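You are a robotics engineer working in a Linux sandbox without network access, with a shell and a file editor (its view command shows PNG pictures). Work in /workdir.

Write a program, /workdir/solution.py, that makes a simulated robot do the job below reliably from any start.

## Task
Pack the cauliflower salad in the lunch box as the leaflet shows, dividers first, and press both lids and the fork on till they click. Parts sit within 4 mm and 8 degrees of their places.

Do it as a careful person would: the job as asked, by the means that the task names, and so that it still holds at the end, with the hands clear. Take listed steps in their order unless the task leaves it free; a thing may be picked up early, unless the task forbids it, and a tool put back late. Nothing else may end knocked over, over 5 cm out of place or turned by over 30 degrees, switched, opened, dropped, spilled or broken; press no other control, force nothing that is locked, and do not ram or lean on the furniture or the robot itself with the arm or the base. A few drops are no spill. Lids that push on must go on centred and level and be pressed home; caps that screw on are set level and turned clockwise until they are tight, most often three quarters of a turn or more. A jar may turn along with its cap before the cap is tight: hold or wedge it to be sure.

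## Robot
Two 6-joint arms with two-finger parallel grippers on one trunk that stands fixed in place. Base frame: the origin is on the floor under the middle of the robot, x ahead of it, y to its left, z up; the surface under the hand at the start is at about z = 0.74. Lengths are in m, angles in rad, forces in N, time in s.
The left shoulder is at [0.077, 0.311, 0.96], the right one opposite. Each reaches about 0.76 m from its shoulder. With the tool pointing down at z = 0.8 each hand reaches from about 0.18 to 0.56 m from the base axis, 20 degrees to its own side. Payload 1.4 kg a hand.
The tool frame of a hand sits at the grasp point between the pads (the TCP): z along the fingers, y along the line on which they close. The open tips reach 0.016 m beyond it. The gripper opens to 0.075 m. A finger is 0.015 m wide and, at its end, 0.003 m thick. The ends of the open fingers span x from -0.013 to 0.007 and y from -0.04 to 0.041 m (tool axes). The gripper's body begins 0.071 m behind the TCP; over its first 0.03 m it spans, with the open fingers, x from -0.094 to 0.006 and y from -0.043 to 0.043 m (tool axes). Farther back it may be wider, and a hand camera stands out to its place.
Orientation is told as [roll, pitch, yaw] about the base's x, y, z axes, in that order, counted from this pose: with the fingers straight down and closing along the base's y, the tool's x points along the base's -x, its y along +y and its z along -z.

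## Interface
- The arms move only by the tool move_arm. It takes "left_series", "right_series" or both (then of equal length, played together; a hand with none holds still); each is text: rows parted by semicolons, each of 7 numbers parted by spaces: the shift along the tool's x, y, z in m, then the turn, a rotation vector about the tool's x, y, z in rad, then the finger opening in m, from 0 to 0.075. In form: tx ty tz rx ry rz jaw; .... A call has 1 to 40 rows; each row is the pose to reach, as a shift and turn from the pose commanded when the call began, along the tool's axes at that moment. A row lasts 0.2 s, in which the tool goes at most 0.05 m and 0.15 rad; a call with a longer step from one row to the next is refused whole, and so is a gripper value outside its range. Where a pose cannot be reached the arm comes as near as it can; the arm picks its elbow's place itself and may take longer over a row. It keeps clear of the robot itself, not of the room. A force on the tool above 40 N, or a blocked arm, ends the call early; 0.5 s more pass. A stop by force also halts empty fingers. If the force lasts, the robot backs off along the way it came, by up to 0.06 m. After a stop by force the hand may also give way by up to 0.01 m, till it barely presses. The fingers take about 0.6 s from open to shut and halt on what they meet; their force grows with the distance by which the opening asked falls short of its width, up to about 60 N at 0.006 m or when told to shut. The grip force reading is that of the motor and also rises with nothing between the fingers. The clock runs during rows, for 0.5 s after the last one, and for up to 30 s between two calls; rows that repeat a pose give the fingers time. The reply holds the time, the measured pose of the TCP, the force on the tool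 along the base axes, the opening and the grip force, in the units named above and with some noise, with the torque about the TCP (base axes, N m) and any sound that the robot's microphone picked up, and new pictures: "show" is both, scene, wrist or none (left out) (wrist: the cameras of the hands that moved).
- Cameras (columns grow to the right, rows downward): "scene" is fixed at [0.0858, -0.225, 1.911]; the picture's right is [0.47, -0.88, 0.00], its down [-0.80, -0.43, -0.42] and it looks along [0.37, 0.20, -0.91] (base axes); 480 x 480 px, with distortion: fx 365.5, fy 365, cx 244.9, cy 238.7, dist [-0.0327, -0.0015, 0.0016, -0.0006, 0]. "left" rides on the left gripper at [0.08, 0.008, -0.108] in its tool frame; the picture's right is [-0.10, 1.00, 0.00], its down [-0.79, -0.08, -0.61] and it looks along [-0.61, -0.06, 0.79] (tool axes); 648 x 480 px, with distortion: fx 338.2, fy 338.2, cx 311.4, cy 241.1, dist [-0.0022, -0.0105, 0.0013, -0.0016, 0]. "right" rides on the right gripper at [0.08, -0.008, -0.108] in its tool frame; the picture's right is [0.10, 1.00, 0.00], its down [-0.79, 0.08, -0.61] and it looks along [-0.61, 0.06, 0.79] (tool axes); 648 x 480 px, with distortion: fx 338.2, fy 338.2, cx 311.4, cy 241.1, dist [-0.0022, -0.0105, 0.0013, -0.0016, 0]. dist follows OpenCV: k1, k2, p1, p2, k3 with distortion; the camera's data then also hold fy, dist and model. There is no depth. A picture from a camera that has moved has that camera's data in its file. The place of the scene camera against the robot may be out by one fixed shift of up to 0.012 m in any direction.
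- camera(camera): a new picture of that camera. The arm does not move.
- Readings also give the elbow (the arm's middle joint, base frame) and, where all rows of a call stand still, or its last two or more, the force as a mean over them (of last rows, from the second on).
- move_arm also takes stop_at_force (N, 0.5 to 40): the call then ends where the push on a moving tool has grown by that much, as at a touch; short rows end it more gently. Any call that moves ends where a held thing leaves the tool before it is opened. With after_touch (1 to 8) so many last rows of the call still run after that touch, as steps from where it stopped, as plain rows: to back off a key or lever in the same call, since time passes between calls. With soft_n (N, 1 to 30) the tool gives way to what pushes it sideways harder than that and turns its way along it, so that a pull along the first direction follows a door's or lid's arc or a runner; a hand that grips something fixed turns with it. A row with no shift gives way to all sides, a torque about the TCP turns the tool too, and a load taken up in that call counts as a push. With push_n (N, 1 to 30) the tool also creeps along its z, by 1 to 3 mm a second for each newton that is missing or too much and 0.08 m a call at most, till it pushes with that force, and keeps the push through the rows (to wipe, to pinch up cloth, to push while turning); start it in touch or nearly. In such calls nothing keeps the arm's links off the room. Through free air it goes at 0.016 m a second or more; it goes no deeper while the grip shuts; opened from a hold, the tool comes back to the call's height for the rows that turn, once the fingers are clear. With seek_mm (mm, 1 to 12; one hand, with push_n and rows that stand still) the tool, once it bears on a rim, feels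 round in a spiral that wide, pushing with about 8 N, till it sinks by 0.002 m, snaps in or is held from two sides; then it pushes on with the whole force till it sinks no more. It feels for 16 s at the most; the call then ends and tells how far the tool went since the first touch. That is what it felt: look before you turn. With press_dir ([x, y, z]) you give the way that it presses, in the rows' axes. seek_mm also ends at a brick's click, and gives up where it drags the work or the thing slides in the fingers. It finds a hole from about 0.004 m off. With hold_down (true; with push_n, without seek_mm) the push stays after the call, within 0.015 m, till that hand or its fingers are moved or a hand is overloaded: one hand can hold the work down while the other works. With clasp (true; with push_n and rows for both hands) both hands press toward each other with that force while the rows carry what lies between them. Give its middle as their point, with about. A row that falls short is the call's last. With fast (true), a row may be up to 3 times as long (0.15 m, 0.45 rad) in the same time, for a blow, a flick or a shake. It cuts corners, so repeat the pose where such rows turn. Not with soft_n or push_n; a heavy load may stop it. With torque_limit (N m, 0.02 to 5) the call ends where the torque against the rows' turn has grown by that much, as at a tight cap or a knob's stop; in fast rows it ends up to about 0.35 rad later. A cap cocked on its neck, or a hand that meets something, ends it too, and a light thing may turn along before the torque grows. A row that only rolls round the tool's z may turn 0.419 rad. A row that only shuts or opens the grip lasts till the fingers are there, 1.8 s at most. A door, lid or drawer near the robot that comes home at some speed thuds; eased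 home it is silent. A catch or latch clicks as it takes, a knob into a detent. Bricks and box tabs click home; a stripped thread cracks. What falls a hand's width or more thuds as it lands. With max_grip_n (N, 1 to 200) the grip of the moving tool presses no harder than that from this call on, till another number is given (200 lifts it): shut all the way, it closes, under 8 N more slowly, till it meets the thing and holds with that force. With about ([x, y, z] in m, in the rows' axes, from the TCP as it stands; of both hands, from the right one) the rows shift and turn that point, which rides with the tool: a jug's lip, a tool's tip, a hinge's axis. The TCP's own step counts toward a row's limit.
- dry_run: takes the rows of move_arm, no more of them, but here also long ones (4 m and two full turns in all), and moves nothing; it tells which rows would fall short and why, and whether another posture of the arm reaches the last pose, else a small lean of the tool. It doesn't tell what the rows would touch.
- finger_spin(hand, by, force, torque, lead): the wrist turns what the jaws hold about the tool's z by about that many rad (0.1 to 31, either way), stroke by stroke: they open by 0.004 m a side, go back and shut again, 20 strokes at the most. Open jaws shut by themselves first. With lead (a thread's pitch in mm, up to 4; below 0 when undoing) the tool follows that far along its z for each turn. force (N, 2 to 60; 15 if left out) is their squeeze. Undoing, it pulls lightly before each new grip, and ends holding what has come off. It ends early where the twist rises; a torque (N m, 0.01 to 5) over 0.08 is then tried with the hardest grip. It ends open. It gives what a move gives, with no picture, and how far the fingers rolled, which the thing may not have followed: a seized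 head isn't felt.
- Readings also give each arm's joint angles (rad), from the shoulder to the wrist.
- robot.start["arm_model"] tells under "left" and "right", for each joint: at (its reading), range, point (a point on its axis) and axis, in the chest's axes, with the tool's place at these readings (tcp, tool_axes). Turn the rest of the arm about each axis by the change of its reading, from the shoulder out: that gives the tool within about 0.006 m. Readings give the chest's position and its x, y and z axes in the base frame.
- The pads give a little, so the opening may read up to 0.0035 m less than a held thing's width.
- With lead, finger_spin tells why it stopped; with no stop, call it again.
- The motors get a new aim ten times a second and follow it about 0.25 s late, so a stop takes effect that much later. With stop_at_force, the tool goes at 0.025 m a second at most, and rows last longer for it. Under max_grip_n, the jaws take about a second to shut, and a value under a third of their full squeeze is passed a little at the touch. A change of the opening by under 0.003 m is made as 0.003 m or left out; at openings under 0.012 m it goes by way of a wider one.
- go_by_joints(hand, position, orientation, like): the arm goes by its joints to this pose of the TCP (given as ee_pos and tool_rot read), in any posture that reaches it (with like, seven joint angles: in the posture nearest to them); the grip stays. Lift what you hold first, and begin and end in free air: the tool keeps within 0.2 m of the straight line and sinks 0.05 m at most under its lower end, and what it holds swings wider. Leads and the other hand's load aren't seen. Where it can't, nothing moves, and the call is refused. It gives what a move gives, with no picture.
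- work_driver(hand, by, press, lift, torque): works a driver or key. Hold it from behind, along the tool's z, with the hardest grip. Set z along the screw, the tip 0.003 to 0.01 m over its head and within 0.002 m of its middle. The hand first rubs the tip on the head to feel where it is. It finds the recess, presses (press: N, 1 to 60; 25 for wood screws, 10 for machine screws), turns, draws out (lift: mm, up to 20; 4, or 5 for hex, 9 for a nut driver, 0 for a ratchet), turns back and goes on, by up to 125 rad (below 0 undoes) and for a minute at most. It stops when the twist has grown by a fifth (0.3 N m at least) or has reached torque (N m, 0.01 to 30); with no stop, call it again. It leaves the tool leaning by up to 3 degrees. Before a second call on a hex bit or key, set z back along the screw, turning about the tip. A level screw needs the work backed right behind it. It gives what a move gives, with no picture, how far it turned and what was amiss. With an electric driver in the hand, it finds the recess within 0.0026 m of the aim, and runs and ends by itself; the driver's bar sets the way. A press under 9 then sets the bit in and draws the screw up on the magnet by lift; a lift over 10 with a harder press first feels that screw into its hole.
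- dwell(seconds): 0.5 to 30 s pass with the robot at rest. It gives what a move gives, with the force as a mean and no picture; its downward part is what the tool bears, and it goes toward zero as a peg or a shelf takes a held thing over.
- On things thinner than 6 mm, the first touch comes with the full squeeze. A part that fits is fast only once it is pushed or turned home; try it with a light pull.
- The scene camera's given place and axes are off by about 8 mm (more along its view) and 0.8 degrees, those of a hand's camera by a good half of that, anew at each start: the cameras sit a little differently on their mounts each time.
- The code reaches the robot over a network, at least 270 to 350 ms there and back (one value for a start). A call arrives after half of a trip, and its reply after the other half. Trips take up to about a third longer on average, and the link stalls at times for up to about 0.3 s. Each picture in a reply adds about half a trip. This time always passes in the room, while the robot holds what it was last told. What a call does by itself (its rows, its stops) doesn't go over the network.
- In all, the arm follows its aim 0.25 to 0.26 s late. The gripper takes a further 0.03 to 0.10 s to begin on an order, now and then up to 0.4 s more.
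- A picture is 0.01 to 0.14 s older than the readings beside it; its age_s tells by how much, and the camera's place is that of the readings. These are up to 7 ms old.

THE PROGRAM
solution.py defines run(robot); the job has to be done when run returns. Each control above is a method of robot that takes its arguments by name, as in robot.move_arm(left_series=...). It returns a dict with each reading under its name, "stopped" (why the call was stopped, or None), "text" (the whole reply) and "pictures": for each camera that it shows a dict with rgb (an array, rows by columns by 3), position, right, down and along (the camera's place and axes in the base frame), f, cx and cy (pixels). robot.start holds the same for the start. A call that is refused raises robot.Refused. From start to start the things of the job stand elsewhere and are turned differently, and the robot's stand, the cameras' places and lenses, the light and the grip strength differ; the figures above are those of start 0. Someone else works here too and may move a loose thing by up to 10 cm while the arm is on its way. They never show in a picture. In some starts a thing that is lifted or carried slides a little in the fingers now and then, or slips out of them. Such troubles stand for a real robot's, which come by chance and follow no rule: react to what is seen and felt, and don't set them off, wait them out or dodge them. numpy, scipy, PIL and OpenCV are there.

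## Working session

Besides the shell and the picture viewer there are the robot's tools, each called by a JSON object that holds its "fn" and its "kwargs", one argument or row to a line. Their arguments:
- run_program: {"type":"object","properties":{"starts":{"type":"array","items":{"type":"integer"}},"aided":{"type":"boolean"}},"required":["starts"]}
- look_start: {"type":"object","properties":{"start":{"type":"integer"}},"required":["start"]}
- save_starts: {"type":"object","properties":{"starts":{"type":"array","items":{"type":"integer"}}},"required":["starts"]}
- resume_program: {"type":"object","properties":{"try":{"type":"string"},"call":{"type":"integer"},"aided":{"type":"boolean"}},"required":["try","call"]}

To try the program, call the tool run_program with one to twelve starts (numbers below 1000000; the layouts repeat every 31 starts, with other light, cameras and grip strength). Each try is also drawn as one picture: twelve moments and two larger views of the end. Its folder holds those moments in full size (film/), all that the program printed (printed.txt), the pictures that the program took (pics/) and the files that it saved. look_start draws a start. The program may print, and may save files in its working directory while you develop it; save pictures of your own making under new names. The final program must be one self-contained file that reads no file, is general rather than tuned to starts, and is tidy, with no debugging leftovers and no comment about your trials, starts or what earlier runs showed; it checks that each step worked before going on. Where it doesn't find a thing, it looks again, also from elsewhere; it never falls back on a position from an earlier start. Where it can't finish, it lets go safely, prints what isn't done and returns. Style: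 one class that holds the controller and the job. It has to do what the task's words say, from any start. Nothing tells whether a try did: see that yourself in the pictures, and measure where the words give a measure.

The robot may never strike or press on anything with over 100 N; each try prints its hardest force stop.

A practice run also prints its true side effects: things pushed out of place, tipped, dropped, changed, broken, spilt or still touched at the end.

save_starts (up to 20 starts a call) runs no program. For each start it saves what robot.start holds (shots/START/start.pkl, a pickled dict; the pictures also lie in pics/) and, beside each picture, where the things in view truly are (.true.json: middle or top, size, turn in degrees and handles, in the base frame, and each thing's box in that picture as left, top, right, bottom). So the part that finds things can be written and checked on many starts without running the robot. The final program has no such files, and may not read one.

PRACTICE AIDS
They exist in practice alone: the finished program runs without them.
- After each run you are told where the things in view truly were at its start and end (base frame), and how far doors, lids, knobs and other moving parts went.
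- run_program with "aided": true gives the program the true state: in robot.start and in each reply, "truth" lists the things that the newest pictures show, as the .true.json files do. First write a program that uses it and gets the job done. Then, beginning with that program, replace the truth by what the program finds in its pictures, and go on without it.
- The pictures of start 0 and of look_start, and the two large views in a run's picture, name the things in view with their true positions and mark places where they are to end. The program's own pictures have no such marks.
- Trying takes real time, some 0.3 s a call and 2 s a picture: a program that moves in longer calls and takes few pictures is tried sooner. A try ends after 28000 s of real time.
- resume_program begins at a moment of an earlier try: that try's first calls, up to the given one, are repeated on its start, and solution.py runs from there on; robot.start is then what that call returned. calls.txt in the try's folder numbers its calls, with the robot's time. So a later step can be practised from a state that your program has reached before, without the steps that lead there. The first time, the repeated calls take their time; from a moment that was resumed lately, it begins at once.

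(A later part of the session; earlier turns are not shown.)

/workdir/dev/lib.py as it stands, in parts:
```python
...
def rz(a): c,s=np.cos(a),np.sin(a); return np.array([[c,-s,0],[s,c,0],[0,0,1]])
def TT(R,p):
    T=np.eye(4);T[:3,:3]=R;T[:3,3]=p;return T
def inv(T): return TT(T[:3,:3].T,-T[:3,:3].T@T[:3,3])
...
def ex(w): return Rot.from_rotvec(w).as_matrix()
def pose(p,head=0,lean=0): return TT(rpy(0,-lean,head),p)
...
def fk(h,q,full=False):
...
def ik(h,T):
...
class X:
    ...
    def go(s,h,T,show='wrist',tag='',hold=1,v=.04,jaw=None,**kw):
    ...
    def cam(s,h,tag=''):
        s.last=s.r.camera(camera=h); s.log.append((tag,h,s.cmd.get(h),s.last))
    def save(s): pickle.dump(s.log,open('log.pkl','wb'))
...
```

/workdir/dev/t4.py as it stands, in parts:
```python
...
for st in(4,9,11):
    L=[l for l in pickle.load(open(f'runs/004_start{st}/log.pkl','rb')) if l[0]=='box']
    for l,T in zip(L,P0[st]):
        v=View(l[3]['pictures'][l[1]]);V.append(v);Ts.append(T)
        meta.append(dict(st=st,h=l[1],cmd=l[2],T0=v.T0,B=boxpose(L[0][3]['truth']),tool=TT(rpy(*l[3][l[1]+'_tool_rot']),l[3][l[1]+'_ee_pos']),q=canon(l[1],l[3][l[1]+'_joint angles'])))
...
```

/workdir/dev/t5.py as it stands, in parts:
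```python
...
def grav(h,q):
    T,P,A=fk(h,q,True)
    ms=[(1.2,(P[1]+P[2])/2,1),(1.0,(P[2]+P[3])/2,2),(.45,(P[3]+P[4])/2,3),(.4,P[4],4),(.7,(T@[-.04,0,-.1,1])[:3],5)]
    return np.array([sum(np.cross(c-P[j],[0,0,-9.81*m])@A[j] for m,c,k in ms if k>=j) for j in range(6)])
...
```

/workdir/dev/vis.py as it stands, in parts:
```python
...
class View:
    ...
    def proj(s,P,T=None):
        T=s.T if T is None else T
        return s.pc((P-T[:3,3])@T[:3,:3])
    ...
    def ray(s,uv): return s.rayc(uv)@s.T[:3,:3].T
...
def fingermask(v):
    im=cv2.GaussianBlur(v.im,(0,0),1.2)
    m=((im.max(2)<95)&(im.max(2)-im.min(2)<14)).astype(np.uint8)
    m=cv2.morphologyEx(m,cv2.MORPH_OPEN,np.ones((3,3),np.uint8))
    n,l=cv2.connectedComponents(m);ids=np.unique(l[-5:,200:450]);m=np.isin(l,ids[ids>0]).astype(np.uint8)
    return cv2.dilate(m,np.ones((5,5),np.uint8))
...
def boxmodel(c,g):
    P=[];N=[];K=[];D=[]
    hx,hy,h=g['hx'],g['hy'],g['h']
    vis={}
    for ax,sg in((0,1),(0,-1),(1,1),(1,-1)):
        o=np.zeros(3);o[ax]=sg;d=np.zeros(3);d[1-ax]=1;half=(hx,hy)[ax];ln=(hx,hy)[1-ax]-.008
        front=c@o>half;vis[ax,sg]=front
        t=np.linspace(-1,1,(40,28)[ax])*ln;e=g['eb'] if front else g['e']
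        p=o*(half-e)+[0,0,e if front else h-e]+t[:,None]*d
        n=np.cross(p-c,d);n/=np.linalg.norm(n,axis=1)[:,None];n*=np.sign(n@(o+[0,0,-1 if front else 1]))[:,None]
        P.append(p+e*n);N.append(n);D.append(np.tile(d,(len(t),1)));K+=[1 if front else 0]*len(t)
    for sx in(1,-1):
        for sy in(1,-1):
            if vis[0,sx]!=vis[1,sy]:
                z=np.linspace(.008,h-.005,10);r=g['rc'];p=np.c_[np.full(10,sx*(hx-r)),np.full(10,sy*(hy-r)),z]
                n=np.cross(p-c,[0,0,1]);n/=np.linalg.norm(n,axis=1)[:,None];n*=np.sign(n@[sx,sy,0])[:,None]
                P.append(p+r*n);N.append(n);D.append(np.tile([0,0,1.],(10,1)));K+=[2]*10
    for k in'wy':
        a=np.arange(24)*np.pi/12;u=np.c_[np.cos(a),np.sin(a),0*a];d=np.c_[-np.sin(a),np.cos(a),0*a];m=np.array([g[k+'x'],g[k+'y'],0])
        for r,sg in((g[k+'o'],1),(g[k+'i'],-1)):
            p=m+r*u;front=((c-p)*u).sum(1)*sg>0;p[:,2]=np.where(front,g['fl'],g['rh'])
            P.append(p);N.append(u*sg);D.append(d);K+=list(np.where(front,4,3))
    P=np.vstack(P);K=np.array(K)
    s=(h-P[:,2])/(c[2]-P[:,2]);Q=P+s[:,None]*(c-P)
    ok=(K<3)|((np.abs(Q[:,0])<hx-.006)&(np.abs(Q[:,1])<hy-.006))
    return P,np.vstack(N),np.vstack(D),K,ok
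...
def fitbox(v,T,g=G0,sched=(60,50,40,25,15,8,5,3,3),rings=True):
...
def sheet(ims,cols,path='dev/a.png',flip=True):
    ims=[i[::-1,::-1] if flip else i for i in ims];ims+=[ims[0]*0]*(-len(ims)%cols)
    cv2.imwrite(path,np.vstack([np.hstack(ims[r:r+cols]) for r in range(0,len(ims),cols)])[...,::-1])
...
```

```bash
cd /workdir; export OMP_NUM_THREADS=1 OPENBLAS_NUM_THREADS=1; sed -i "s/np.where(front,g\['fl'\],g\['rh'\])/np.where(front,g['fl'],g.get(k+'h',g['rh']))/" dev/vis.py; cat > dev/t7.py <<'EOF'
from t5 import *
import scipy.sparse as sp
V=[]
for st in(4,9,11):
    V+=[View(l[3]['pictures'][l[1]]) for l in pickle.load(open(f'runs/004_start{st}/log.pkl','rb')) if l[0]=='box']
g['wh']=g['yh']=g['rh']
keys=['wx','wy','wi','wo','yx','yy','yi','yo','wh','yh','fl','rc','e','hx','hy']
groups=[(st,h) for st in(4,9,11) for h in('left','right')]
Mts={}
for st,h in groups:
    M=[m for m in meta if m['st']==st and m['h']==h]
    Mt=np.mean([inv(m['tool'])@m['T0'] for m in M],0);u,_,vv=np.linalg.svd(Mt[:3,:3]);Mt[:3,:3]=u@vv;Mts[st,h]=Mt
    for i,m in enumerate(M):
        m['qq']=ik(h,m['T0']@inv(Mt));m['tau']=grav(h,m['qq']);m['dir']=np.sign(m['qq']-M[i-1]['qq']) if i else np.zeros(6)
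# x: per group 6 off,6 mount,3 box ; shared: 6 dir,6 grav ; per view 6 joint noise
def pred(m,x,sh,nz):
    q=m['qq']+x[:6]+sh[:6]*m['dir']+sh[6:12]*m['tau']+nz
    return inv(m['B']@TT(rz(x[14])@ex([sh[12],sh[13],0]),[x[12],x[13],sh[14]]))@fk(m['h'],q)@Mts[m['st'],m['h']]@TT(ex(x[9:12]),x[6:9])
NS=15;n0=15*6+NS+len(keys);z=np.zeros(n0);NZ=np.zeros((len(V),6))
tilt=float(sys.argv[1])
sg=np.r_[np.tile(np.r_[[.05]*6,[.007]*3,[.008]*3,.0004,.0004,.005],6),[.01]*6,[.02]*6,tilt,tilt,1e-4,[.003]*len(keys)]
g0=dict(g);info=[None]*len(V)
for it in range(8):
    g={**g0,**{a:g0[a]+z[90+NS+k] for k,a in enumerate(keys)}}
    H=np.diag(1/sg**2);b=z/sg**2;back=[];cost=0;rs=[]
    for k,(v,m) in enumerate(zip(V,meta)):
        gi=groups.index((m['st'],m['h']));idx=np.r_[gi*15:gi*15+15,90:n0];y=np.r_[z[idx[:15+NS]],NZ[k]]
        F=lambda y:pred(m,y[:15],y[15:15+NS],y[15+NS:]);T=F(y)
        if it in(0,4): info[k]=fitbox(v,m['T'] if it==0 else T,g,sched=(3,3))[1];i=info[k]
        i=info[k];P=boxmodel(i['c'],g)[0]
        if len(P)!=len(i['n']): back.append(None);continue
        f=lambda P,T:((v.proj(P,T)-i['tg'])*i['n']).sum(1)
        r=f(P,T);s=max(.6,30/4**it);W=i['ok']*np.array([1,0,1,1,.3])[i['K']]**2/(1+(r/s)**2)/.5**2
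        J=np.stack([(f(P,F(y+e*1e-6))-r)/1e-6 for e in np.eye(len(y))],1)
        Jg=np.stack([(f(boxmodel(i['c'],{**g,a:g[a]+1e-7})[0],T)-r)/1e-7 for a in keys],1);Jg[np.abs(Jg)>1e4]=0
        Jp=J[:,-6:];Jg=np.c_[J[:,:-6],Jg]
        A=np.linalg.inv(Jp.T@(Jp*W[:,None])+np.eye(6)/.0015**2);Bm=Jg.T@(Jp*W[:,None]);bp=Jp.T@(W*r)+NZ[k]/.0015**2
        H[np.ix_(idx,idx)]+=Jg.T@(Jg*W[:,None])-Bm@A@Bm.T;b[idx]+=Jg.T@(W*r)-Bm@A@bp;back.append((idx,A,Bm,bp));cost+=(W*r*r).sum();rs+=list(np.c_[r,i['K']][i['ok']])
    d=-np.linalg.solve(H,b);z+=d;rs=np.array(rs)
    for k,q in enumerate(back):
        if q: NZ[k]-=q[1]@(q[3]+q[2].T@d[q[0]])
print(cost,{a:round(float(g[a])*1000,2) for a in keys},[(float(np.median(rs[rs[:,1]==k,0]).round(2)),float(np.median(np.abs(rs[rs[:,1]==k,0])).round(2))) for k in(0,2,3,4)])
print('shared',np.degrees(z[90:90+NS]).round(2),'noise',np.degrees(NZ.std(0)).round(3))
for gi,gr in enumerate(groups): x=z[gi*15:];print(gr,np.degrees(x[:6]).round(2),(x[6:9]*1000).round(1),np.degrees(x[9:12]).round(2),(x[12:14]*1000).round(1),np.degrees(x[14]).round(2))
pickle.dump((g,z,NZ,Mts),open(f'dev/ba{tilt}.pkl','wb'))
EOF
(python3 dev/t7.py 0.00001 > /tmp/a &  python3 dev/t7.py 0.02 > /tmp/b; wait); cat /tmp/a /tmp/b
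```

```text
5277.095463641457 {'wx': 38.61, 'wy': -81.12, 'wi': 21.73, 'wo': 24.48, 'yx': -39.18, 'yy': -81.1, 'yi': 21.45, 'yo': 24.74, 'wh': 11.96, 'yh': 12.03, 'fl': 6.43, 'rc': 7.89, 'e': -0.02, 'hx': 81.01, 'hy': 117.78} [(0.0, 0.17), (0.05, 0.26), (-0.03, 0.22), (0.35, 0.8)]
shared [-0.14 -0.09 -0.03 -0.09 -0.13 -0.07  0.    0.03 -0.09  0.65  0.02 -0.18  0.    0.    0.  ] noise [0.09  0.121 0.091 0.07  0.068 0.07 ]
(4, 'left') [-1.57 -1.57  1.8  -3.28  1.17 -0.68] [ 6.1 -0.9 13.8] [ 0.33 -0.3  -0.33] [ 3.2 -3.1] -1.46
(4, 'right') [-1.24  0.49 -0.52  2.44  1.68 -2.08] [-1.   0.  -0.6] [-0.02 -0.12 -0.15] [-1.9 -1.2] 0.12
(9, 'left') [ 0.67  1.2  -1.21  3.08  1.15 -0.13] [-0.5  7.1  7.5] [ 0.54 -0.19 -0.15] [-2.1  1.8] 0.4
(9, 'right') [ 0.03 -1.32  1.86 -2.3   1.08  1.16] [-7.3  3.8 -3.1] [-0.34  0.4   0.43] [3.3 1.9] 0.49
(11, 'left') [ 1.19 -0.46  0.75  0.25 -1.07 -6.48] [ 7.3 -0.7 -5.9] [0.02 0.39 0.  ] [ 1.2 -1. ] 0.43
(11, 'right') [-0.37  1.43 -1.94  3.62 -2.25 -2.26] [-0.6  0.8  1.5] [ 0.03  0.07 -0.01] [-3.1 -3.3] -0.58
5242.068454893361 {'wx': 38.66, 'wy': -81.22, 'wi': 21.78, 'wo': 24.53, 'yx': -39.25, 'yy': -81.19, 'yi': 21.5, 'yo': 24.77, 'wh': 11.85, 'yh': 11.87, 'fl': 6.25, 'rc': 8.0, 'e': 0.22, 'hx': 81.19, 'hy': 117.96} [(0.0, 0.16), (0.04, 0.28), (-0.03, 0.22), (0.35, 0.8)]
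shared [-0.14 -0.07  0.01 -0.08 -0.13 -0.08  0.    0.03 -0.1   0.7   0.03 -0.2   0.64  0.49 -0.  ] noise [0.087 0.104 0.084 0.07  0.071 0.062]
(4, 'left') [-1.65 -0.67  0.83 -2.59  1.29 -0.72] [ 6.1  2.  11.8] [ 0.41 -0.29 -0.32] [ 2.3 -2. ] -1.44
(4, 'right') [-1.74  0.61 -0.56  2.44  2.39 -1.97] [-1.1  0.4 -1.1] [-0.05 -0.12 -0.14] [-1.9 -1. ] -0.4
(9, 'left') [ 0.63  2.06 -1.98  3.52  1.29  0.06] [-0.6 11.2  5.5] [ 0.69 -0.22 -0.16] [-2.6  2.3] 0.23
(9, 'right') [-0.45 -1.22  1.88 -2.33  1.75  1.43] [-7.4  4.3 -3.6] [-0.33  0.38  0.43] [3.2 2. ] -0.1
(11, 'left') [ 1.03  0.34 -0.15  0.97 -0.84 -6.47] [ 7.   0.9 -7.2] [0.08 0.43 0.04] [ 0.3 -0.3] 0.3
(11, 'right') [-0.84  1.17 -1.65  3.43 -1.55 -2.19] [-0.5  0.5  2. ] [ 0.03  0.08 -0.01] [-2.8 -2.9] -1.05
```

```bash
cd /workdir; cat > solution.py <<'EOF'
import sys;sys.path.insert(0,'/workdir/dev')
from lib import *
def aim(h,target,dist,head,lean,d=(-.45,0,.89)):
    T=pose([0,0,0],head,lean);c=T@[.08,0,-.108,1];a=T[:3,:3]@d
    T[:3,3]=np.array(target)-dist*a-c[:3];return T
def run(robot):
    x=X(robot); rng=np.random.default_rng(1)
    x.cmd={'left':pose([.28,.42,1.0],0.3,.2),'right':pose([.28,-.42,1.0],-.3,.2)}
    for h,s in(('left',1),('right',-1)):
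        T=pose([.45,.35*s,1.15],0,1.2)
        for j in(.075,.05,.025,0,.075): x.go(h,T,tag='jaw',jaw=j,hold=5)
    # the left hand seen by the right camera
    x.go('left',pose([.34,.08,1.1],-.7,0),show=None)
    x.go('right',aim('right',[.35,.07,1.13],.27,1.1,.7),tag='side')
    for head,lean in((-.3,0),(.3,0),(.9,0),(1.1,0),(-1.2,0),(-1.7,0),(-2.05,0),(-.45,.4),(1.1,.4)):
        x.go('left',pose([.34,.08,1.1],head,lean),show=None,hold=2);x.cam('right','side')
    x.go('left',pose([.28,.42,1.0],0.3,.2),show=None)
    x.go('right',pose([.40,-.12,1.0],0.1,.9),tag='leaf')
    for y,z in((-.23,.945),(-.13,.945),(-.03,.945),(.07,.87),(-.03,.87),(-.13,.87),(-.23,.87)):
        x.go('right',aim('right',[.60-(.945-z)*.3,y,z],.2,0.1,.75),tag='leaf')
    x.go('right',pose([.40,-.12,1.0],0.1,.9),show=None)
    # small steps
    for h,s in(('left',1),('right',-1)):
        T=pose([.50,.25*s,.9],-.1*s,.35);x.go(h,T,show=None,tag='f0');q=ik(h,T)
        for k in range(45):
            q=q+(rng.normal(0,.012,6) if k%5 else rng.normal(0,.04,6))-.1*(q-ik(h,T))
            x.go(h,fk(h,q),show=None,tag='fr',hold=k%3)
            if k%9==8: x.last=robot.dwell(seconds=3);x.log.append(('dw',h,x.cmd[h],x.last))
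    x.save()
EOF
```

```text
(no output)
```

{"fn": "resume_program", "kwargs": {
  "try": "004_start9",
  "call": 60
}}

```text
start 9: the program ran to its end; ended at 397 s after 132 calls; force stops 0; side effects: none; picture: runs/005_start9/film.png
truly, at the start (base frame, m): lunch box middle [0.444, -0.075, 0.765], turned -92.0 degrees; divider middle [0.322, -0.309, 0.767], turned -87.0 degrees; divider middle [0.366, -0.307, 0.767], turned -87.0 degrees; raw floret middle [0.282, 0.125, 0.757], turned 12.0 degrees; raw floret middle [0.495, 0.426, 0.757], turned -126.0 degrees; raw floret middle [0.601, 0.427, 0.757], turned 18.0 degrees; raw floret middle [0.453, 0.175, 0.765], turned 165.0 degrees; raw floret middle [0.3, 0.354, 0.757], turned 115.0 degrees; raw floret middle [0.573, 0.268, 0.765], turned -30.0 degrees; cucumber chunk middle [0.539, 0.179, 0.76], turned -47.0 degrees; cucumber chunk middle [0.607, 0.177, 0.76], turned -102.0 degrees; cucumber chunk middle [0.491, 0.097, 0.752], turned 21.0 degrees; sweet corn cup middle [0.294, -0.032, 0.759], turned -121.0 degrees; dressing pot middle [0.353, 0.096, 0.758], turned -63.0 degrees; dressing pot lid middle [0.31, 0.217, 0.746], turned 87.0 degrees; lunch box lid middle [0.498, -0.461, 0.754], turned -89.0 degrees
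truly, at the end (base frame, m): lunch box middle [0.444, -0.075, 0.765], turned -92.0 degrees; divider middle [0.322, -0.309, 0.767], turned -87.0 degrees; divider middle [0.366, -0.307, 0.767], turned -87.0 degrees; raw floret middle [0.282, 0.125, 0.757], turned 12.0 degrees; raw floret middle [0.453, 0.175, 0.765], turned 165.0 degrees; raw floret middle [0.3, 0.354, 0.757], turned 115.0 degrees; raw floret middle [0.573, 0.268, 0.765], turned -30.0 degrees; cucumber chunk middle [0.539, 0.179, 0.76], turned -47.0 degrees; cucumber chunk middle [0.607, 0.177, 0.76], turned -102.0 degrees; cucumber chunk middle [0.491, 0.097, 0.752], turned 21.0 degrees; sweet corn cup middle [0.294, -0.032, 0.759], turned -121.0 degrees; dressing pot middle [0.353, 0.096, 0.758], turned -63.0 degrees; dressing pot lid middle [0.31, 0.217, 0.746], turned 87.0 degrees; lunch box lid middle [0.498, -0.461, 0.754], turned -89.0 degrees; picnic fork middle [0.27, -0.246, 0.746], turned -90.0 degrees; prep board middle [0.498, 0.257, 0.744], turned -90.0 degrees
unreach 
unreach side
unreach 
unreach 
unreach 
unreach 
unreach 
unreach 
unreach 
unreach
```

```bash
cd /workdir; cat > dev/t2.py <<'EOF'
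from vis import *
L=pickle.load(open('runs/005_start9/log.pkl','rb'))
print([l[0] for l in L][:34])
ims=[l[3]['pictures'][l[1]]['rgb'] for l in L if l[0]=='leaf']
sheet(ims[1:7],3)
EOF
python3 dev/t2.py
```

```text
['jaw', 'jaw', 'jaw', 'jaw', 'jaw', 'jaw', 'jaw', 'jaw', 'jaw', 'jaw', 'side', 'side', 'side', 'side', 'side', 'side', 'side', '', 'side', 'side', '', 'leaf', 'leaf', 'leaf', 'leaf', 'leaf', 'leaf', 'leaf', 'leaf', '', 'f0', 'fr', 'fr', 'fr']
```

View /workdir/dev/a.png

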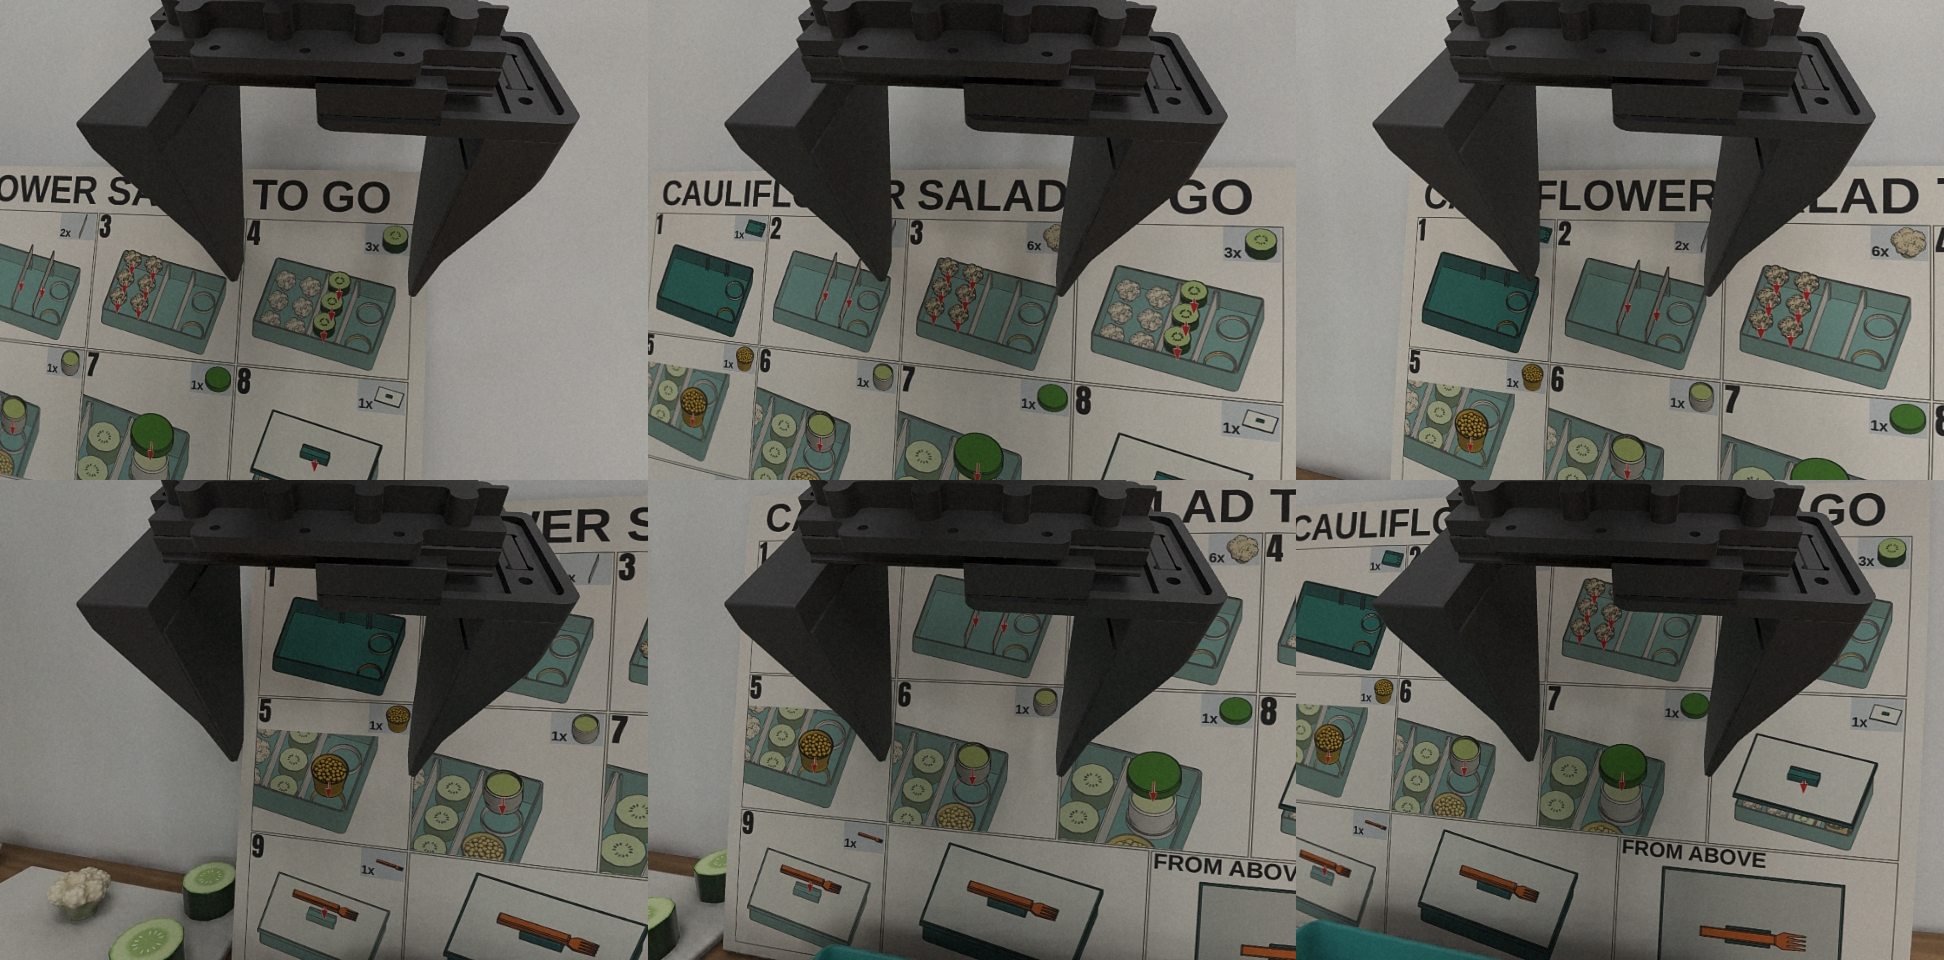

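```bash
cd /workdir; export OMP_NUM_THREADS=1; cat > dev/cal9.py <<'EOF'
from vis import *
g,z,NZ,Mts=pickle.load(open('/workdir/dev/ba0.02.pkl','rb'))
groups=[(st,h) for st in(4,9,11) for h in('left','right')]
def calview(st,h,pic):
    v=View(pic);x=z[groups.index((st,h))*15:];q=ik(h,v.T0@inv(Mts[st,h]))
    v.T=fk(h,q+x[:6])@Mts[st,h]@TT(ex(x[9:12]),x[6:9]);return v
EOF
cat > dev/leaf.py <<'EOF'
from cal9 import *
from scipy.optimize import least_squares
L=pickle.load(open('runs/005_start9/log.pkl','rb'))
V=[calview(9,'right',l[3]['pictures']['right']) for l in L if l[0]=='leaf']
S=cv2.SIFT_create();F=[S.detectAndCompute(cv2.cvtColor(v.rgb,cv2.COLOR_RGB2GRAY),255*(1-cv2.dilate(fingermask(v),np.ones((9,9),np.uint8)))*0+255) for v in V]
pts=[]
for a in range(len(V)):
  for b in range(a+1,len(V)):
    for m,n in cv2.BFMatcher().knnMatch(F[a][1],F[b][1],2):
        if m.distance<.6*n.distance:
            pa,pb=F[a][0][m.queryIdx].pt,F[b][0][m.trainIdx].pt
            if np.hypot(pa[0]-pb[0],pa[1]-pb[1])<10: continue
            da,db=V[a].ray(pa)[0],V[b].ray(pb)[0];t,res=np.linalg.lstsq(np.c_[da,-db],V[b].T[:3,3]-V[a].T[:3,3])[:2]
            if res[0]<.002**2 and .1<t[0]<.4: pts.append(V[a].T[:3,3]+t[0]*da)
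pts=np.array(pts);r=least_squares(lambda x:pts[:,0]-x[0]-x[1]*pts[:,1]-x[2]*(pts[:,2]-.74),[.55,0,.3],loss='cauchy',f_scale=.002);print(len(pts),r.x,np.median(np.abs(r.fun)))
x=r.x;eu=np.array([-x[1],-1,0]);eu/=np.linalg.norm(eu);n=np.array([1,-x[1],-x[2]]);ev=np.cross(eu,n);ev/=np.linalg.norm(ev)*np.sign(ev[2]);o=np.array([x[0],0,.74])
def ortho(v,u0,u1,v0,v1,res):
    U,W=np.meshgrid(np.arange(u0,u1,res),np.arange(v1,v0,-res));uv=v.proj(o+U[...,None]*eu+W[...,None]*ev).astype(np.float32)
    return cv2.remap(v.rgb,uv[...,0],uv[...,1],cv2.INTER_CUBIC)
sheet([ortho(v,-.2,.35,-.02,.33,.001) for v in V[:6]],3,flip=False)
pickle.dump((o,eu,ev),open('dev/leafplane.pkl','wb'))
EOF
python3 dev/leaf.py
```

```text
850 [0.5539 0.0004 0.1788] 0.0018698842253122294
```

View /workdir/dev/a.png

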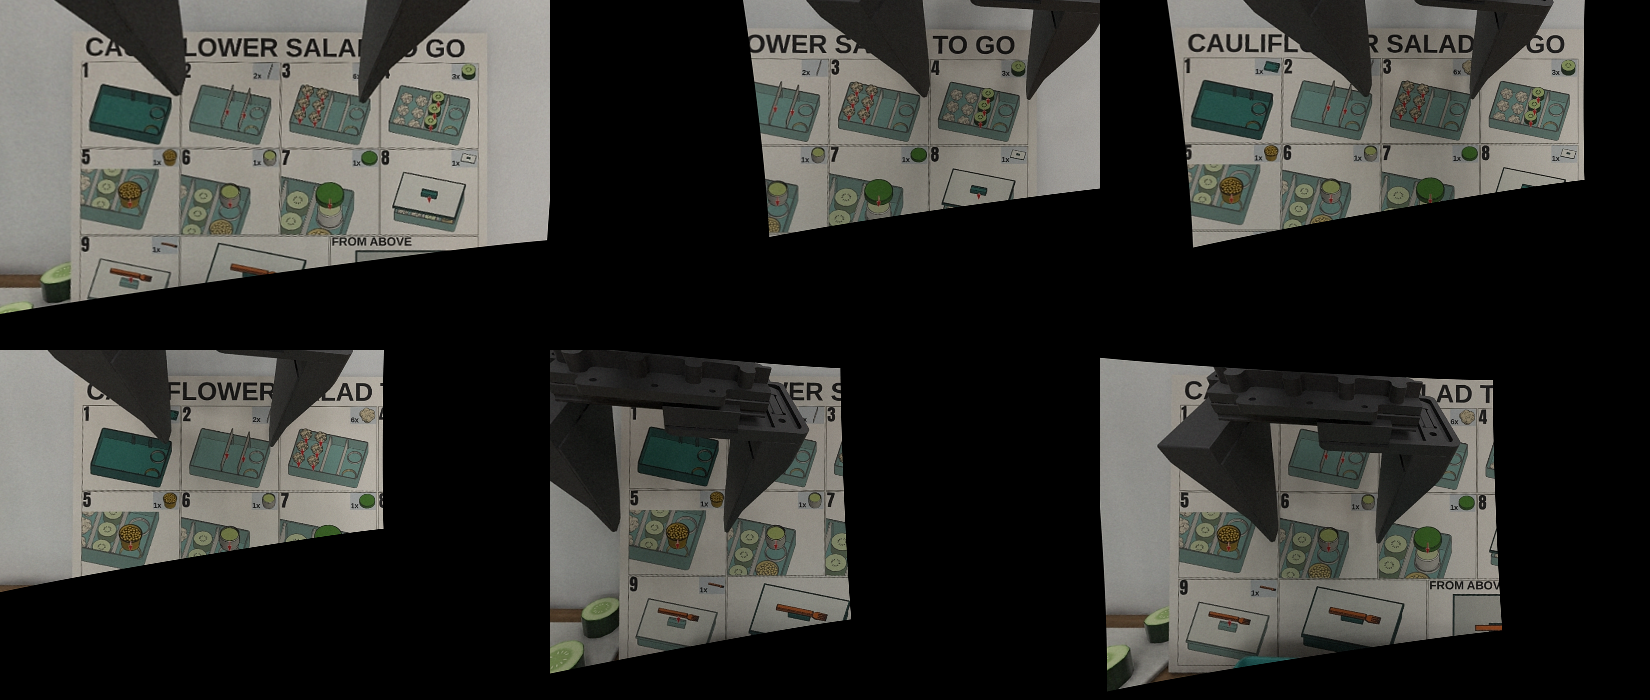

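```bash
cd /workdir; export OMP_NUM_THREADS=1; cat > dev/leaf2.py <<'EOF'
from cal9 import *
L=pickle.load(open('runs/005_start9/log.pkl','rb'))
V=[calview(9,'right',l[3]['pictures']['right']) for l in L if l[0]=='leaf']
o,eu,ev=pickle.load(open('dev/leafplane.pkl','rb'))
def ortho(v,u0,u1,v0,v1,res):
    U,W=np.meshgrid(u0+np.arange(round((u1-u0)/res))*res,v1-np.arange(round((v1-v0)/res))*res);uv=v.proj(o+U[...,None]*eu+W[...,None]*ev).astype(np.float32)
    return np.clip(cv2.remap(v.im,uv[...,0],uv[...,1],cv2.INTER_CUBIC)*1.7,0,255).astype(np.uint8)
if __name__=='__main__':
  sheet([ortho(V[2],.18,.28,.175,.255,.000125),ortho(V[4],-.125,-.025,.092,.172,.000125),ortho(V[4],-.025,.075,.092,.172,.000125),ortho(V[7],.145,.275,-.01,.094,.0001625)],2,flip=False)
EOF
python3 dev/leaf2.py
```

```text
(no output)
```

View /workdir/dev/a.png

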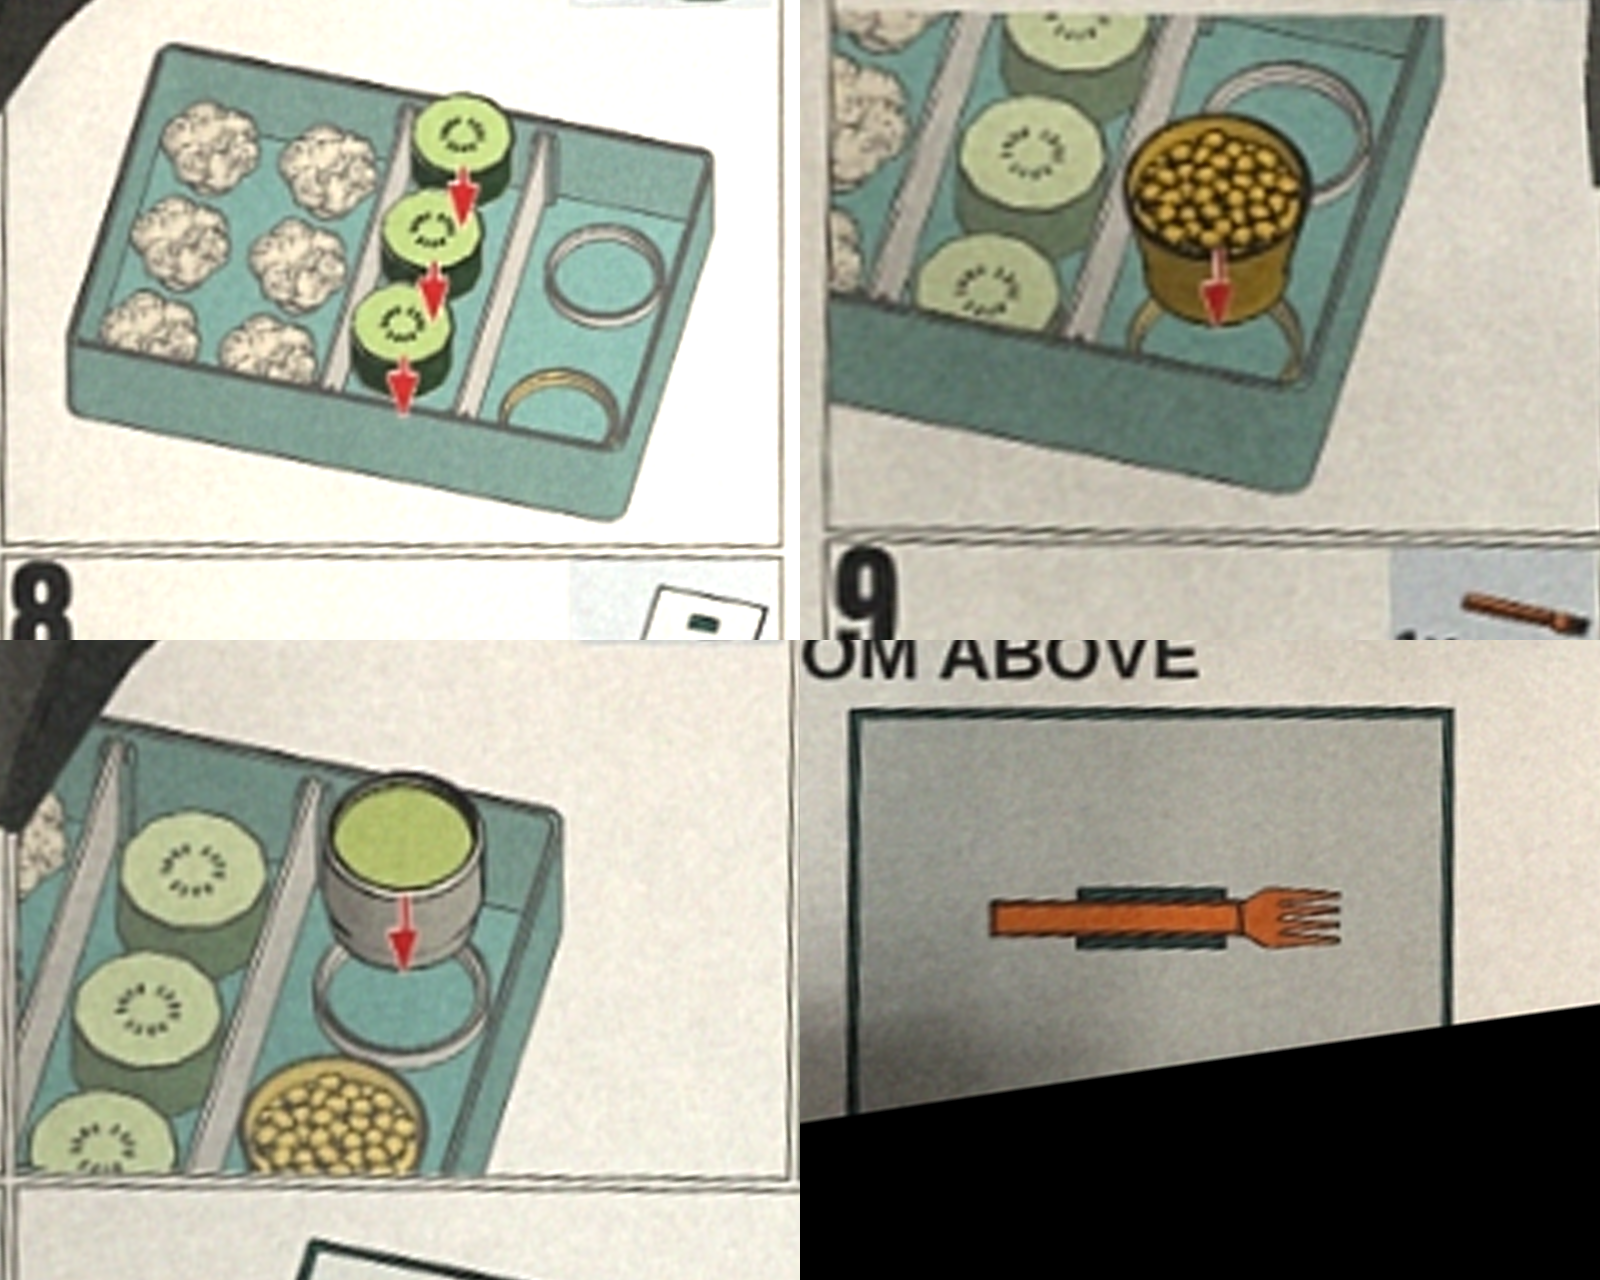

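```bash
cd /workdir; export OMP_NUM_THREADS=1; cat > dev/leaf3.py <<'EOF'
from leaf2 import *
from scipy.ndimage import map_coordinates
ref=ortho(V[2],.18,.28,.175,.255,.000125)
g0=cv2.cvtColor(ref,cv2.COLOR_RGB2GRAY).astype(np.float32)
def line(p,q,w=9):
    p=np.array(p,float);q=np.array(q,float);d=(q-p)/np.linalg.norm(q-p);n=np.array([-d[1],d[0]]);P=[]
    gs=cv2.GaussianBlur(g0,(0,0),2)
    for t in np.linspace(.08,.92,60):
        s=np.arange(-w,w,.1);c=p+(q-p)*t;pr=map_coordinates(gs,(c+s[:,None]*n).T[::-1],order=3);P.append(c+s[np.argmin(pr)]*n)
    vx,vy,x,y=cv2.fitLine(np.float32(P),cv2.DIST_L1,0,.01,.01).ravel();return np.cross([x,y,1],[x+vx,y+vy,1])
C=[(164,44),(713,152),(620,449),(68,339)];Ls=[line(C[i],C[(i+1)%4]) for i in range(4)]
cs=np.array([(lambda p:p[:2]/p[2])(np.cross(Ls[i-1],Ls[i])) for i in range(4)]);print(cs)
H=cv2.getPerspectiveTransform(np.float32(cs),np.float32([[-116.5,79.5],[116.5,79.5],[116.5,-79.5],[-116.5,-79.5]]))
to=lambda p,z:cv2.perspectiveTransform(np.float32([[[p[0],p[1]-(50-z)*1.486]]]),H)[0,0]
im=cv2.GaussianBlur(ref.astype(np.float32),(0,0),1.5);m=((im[...,0]-im[...,1])>-12).astype(np.uint8)
for c in((210,147),(327,170),(182,242),(298,266)):
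    a=np.linspace(0,2*np.pi,90,endpoint=False);r=np.arange(25,56,.25);P=[]
    for t in a:
        pr=map_coordinates(im[...,0]-im[...,1],[c[1]+r*np.sin(t),c[0]+r*np.cos(t)],order=1);k=np.argmax(pr<-15) if (pr<-15).any() else -1
        if k>=0:P.append([c[0]+r[k]*np.cos(t),c[1]+r[k]*np.sin(t)])
    P=np.array(P);x=np.linalg.lstsq(np.c_[2*P,np.ones(len(P))],(P**2).sum(1))[0];print('floret',x[:2],to(x[:2],24),len(P))
tp=g0[242-35:242+35,182-35:182+35]
for c in((210,147),(327,170),(298,266),(151,337),(267,361)):
    h=70 if c[1]<300 else 22;M=cv2.matchTemplate(g0[c[1]-45:c[1]-25+h,c[0]-45:c[0]+45],tp[:h],cv2.TM_CCOEFF_NORMED);M=cv2.resize(M,None,fx=8,fy=8,interpolation=cv2.INTER_CUBIC);_,s,_,l=cv2.minMaxLoc(M);p=np.array(c)+(np.array(l)+.5)/8-.5-10;print('shift',s,to(p,24)-to((182,242),24))
m=((im[...,1]>190)&(im[...,1]-im[...,2]>50)).astype(np.uint8);m=cv2.morphologyEx(m,cv2.MORPH_CLOSE,np.ones((3,3)))
for c in cv2.findContours(m,cv2.RETR_EXTERNAL,cv2.CHAIN_APPROX_NONE)[0]:
    if cv2.contourArea(c)>2000: x,y,w,h=cv2.boundingRect(c);print('cuc',x+w/2-.5,y,w,to((x+w/2-.5,y+w*.79/2),61))
s=set()
for l in L:
    for t in l[3].get('truth',[]): s.add(str((t['name'],t['size'])))
for l in pickle.load(open('runs/004_start4/log.pkl','rb')):
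    for t in l[3].get('truth',[]):
        if t['name'] not in ('raw floret','cucumber chunk'): s.add(str(t))
print(*s,sep='\n')
for h in('left','right'):
    F=[l for l in L if l[1]==h and l[0] in('f0','fr','dw')];print(h)
    qm=np.array([ik(h,TT(rpy(*l[3][h+'_tool_rot']),l[3][h+'_ee_pos'])) for l in F]);qc=np.array([ik(h,l[2]) for l in F])
    for k in range(1,22 if h=='left' else 0): print(F[k][0],((qc[k]-qc[k-1])*1000).round().astype(int),((qm[k]-qm[k-1])*1000).round().astype(int),((qc[k]-qm[k])*1000).round().astype(int))
    print(((qc-qm)*1000).min(0),((qc-qm)*1000).max(0))
sheet([l[3]['pictures'][l[1]]['rgb'] for l in L if l[0]=='jaw'][:9:1][0:1]+[L[k][3]['pictures'][L[k][1]]['rgb'] for k in(2,3,5,7,8)],3)
EOF
python3 dev/leaf3.py
```

```text
[[163.3815  44.919 ]
 [712.3095 154.4399]
 [618.5171 450.4382]
 [ 68.3017 340.7924]]
floret [210.6214 145.9003] [-89.685   52.7229] 90
floret [329.1521 169.6615] [-39.3896  52.6637] 85
floret [180.0965 241.885 ] [-89.5773   1.1315] 90
floret [298.3307 265.6618] [-39.435   1.03 ] 84
shift 0.9318819046020508 [-0.0419 50.9773]
shift 0.948052704334259 [49.9765 51.1231]
shift 0.9469863176345825 [50.0308  0.0526]
shift 0.9665908813476562 [  0.0597 -50.7646]
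shift 0.9566376805305481 [ 49.9557 -50.6409]
cuc 401.0 286 93 [ 15.7307 -45.2041]
cuc 431.0 191 93 [15.6164  5.7784]
cuc 461.5 98 92 [15.9056 56.0736]
{'name': 'divider', 'centre': [0.33, -0.27, 0.767], 'size': [0.155, 0.003, 0.044], 'yaw': -103.0, 'tilt': 0, 'foot_top_z': [0.745, 0.789]}
{'name': 'lunch box lid', 'centre': [0.508, -0.398, 0.754], 'size': [0.244, 0.17, 0.029], 'yaw': -90.0, 'tilt': 0, 'foot_top_z': [0.74, 0.769]}
{'name': 'dressing pot', 'centre': [0.321, 0.267, 0.758], 'size': [0.045, 0.045, 0.037], 'yaw': -87.0, 'tilt': 0, 'foot_top_z': [0.74, 0.777]}
{'name': 'lunch box', 'centre': [0.419, -0.054, 0.765], 'size': [0.236, 0.162, 0.05], 'yaw': -87.0, 'tilt': 0, 'foot_top_z': [0.74, 0.79]}
{'name': 'divider', 'centre': [0.373, -0.28, 0.767], 'size': [0.155, 0.003, 0.044], 'yaw': -103.0, 'tilt': 0, 'foot_top_z': [0.745, 0.789]}
{'name': 'dressing pot lid', 'centre': [0.289, 0.379, 0.746], 'size': [0.052, 0.052, 0.012], 'yaw': 148.0, 'tilt': 0, 'foot_top_z': [0.74, 0.752]}
{'name': 'sweet corn cup', 'centre': [0.354, 0.131, 0.759], 'size': [0.053, 0.053, 0.038], 'yaw': -163.0, 'tilt': 0, 'foot_top_z': [0.74, 0.778]}
left
fr [ 14  33  13 -52  36  18] [  7  36  -1 -50  28   3] [  5  17  -2 -30  24   4]
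fr [-8  4  3  9 -3  5] [-2  1  0 -8  6  0] [  0  20   2 -13  15   9]
fr [-9 -6 -7 12 -3 -6] [-5 -1  2 -1  0  1] [-5 15 -7 -1 13  2]
fr [-9 -6 -1  0 13 10] [-1  0 -1  1  2  2] [-14   9  -7  -2  23  10]
fr [-31 -25  -3  -2  -2   0] [-42  -1  -1   0  10  -2] [ -3 -15  -9  -4  12  12]
fr [ 89 -44 -16  85  22  24] [ 85 -27 -12  61  17  27] [  1 -32 -12  20  16   9]
fr [-11 -15   3  -4 -21 -13] [ -6 -11  -2   3  -1  -3] [ -4 -36  -7  13  -3  -2]
fr [ -4  -5   0  -4  -4 -10] [ -1 -14   2   0  -1  -1] [ -8 -28  -9  10  -6 -11]
fr [  4  17   5 -14   5  -9] [ 0  2 -1  0  1 -9] [ -4 -12  -3  -4  -2 -11]
dw [0 0 0 0 0 0] [ 0  0 -1  1  0  0] [ -4 -12  -3  -5  -2 -11]
fr [  7  -8  11  -3 -19  -6] [ 3 -2  2 -2 -4 -1] [  0 -18   6  -6 -18 -15]
fr [ -2  17 -40 -47   6 -20] [ -3   1 -18 -25   1 -22] [  1  -3 -16 -28 -14 -13]
fr [ -1  13 -17   5  12  -3] [ 2  0 -7 -2 -1 -1] [ -2  11 -26 -21  -1 -15]
fr [-14  12   8  12  -8 -17] [ -8   1   0   0   1 -15] [ -8  21 -18  -8 -10 -16]
fr [ -4  -4  13   3 -23 -12] [ -2   1  -2   3 -11 -13] [ -9  16  -2  -8 -22 -15]
fr [ 9 10 -5  0  4  9] [ 2  1  2 -3 -2 -2] [ -3  26  -9  -6 -15  -4]
fr [ 32  11  -1 -10  41 -87] [ 24  15  -2   0   6 -67] [  5  22  -8 -16  20 -24]
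fr [ -8   0 -14   5 -13  22] [-3  0  0  0  2 -9] [  0  22 -22 -11   5   7]
fr [ -7   8  19   5 -15  -9] [-3  4  1 -1 -4 -1] [-4 26 -3 -5 -6 -1]
dw [0 0 0 0 0 0] [ 0 -1  2 -2 -1  2] [-4 26 -6 -3 -5 -2]
fr [16 -2 -6  2 -5 20] [ 6  3 -4  3  0  4] [  7  21  -8  -5 -10  15]
[-13.8191 -37.9641 -25.6683 -29.5017 -26.0283 -24.0268] [13.4777 26.2174 12.2674 35.2655 24.2453 16.3614]
right
[-12.7782 -38.9699 -27.5162 -28.4037 -17.9758 -20.8282] [10.0555 23.9805 34.1305 23.6614 22.1634 25.1701]
```

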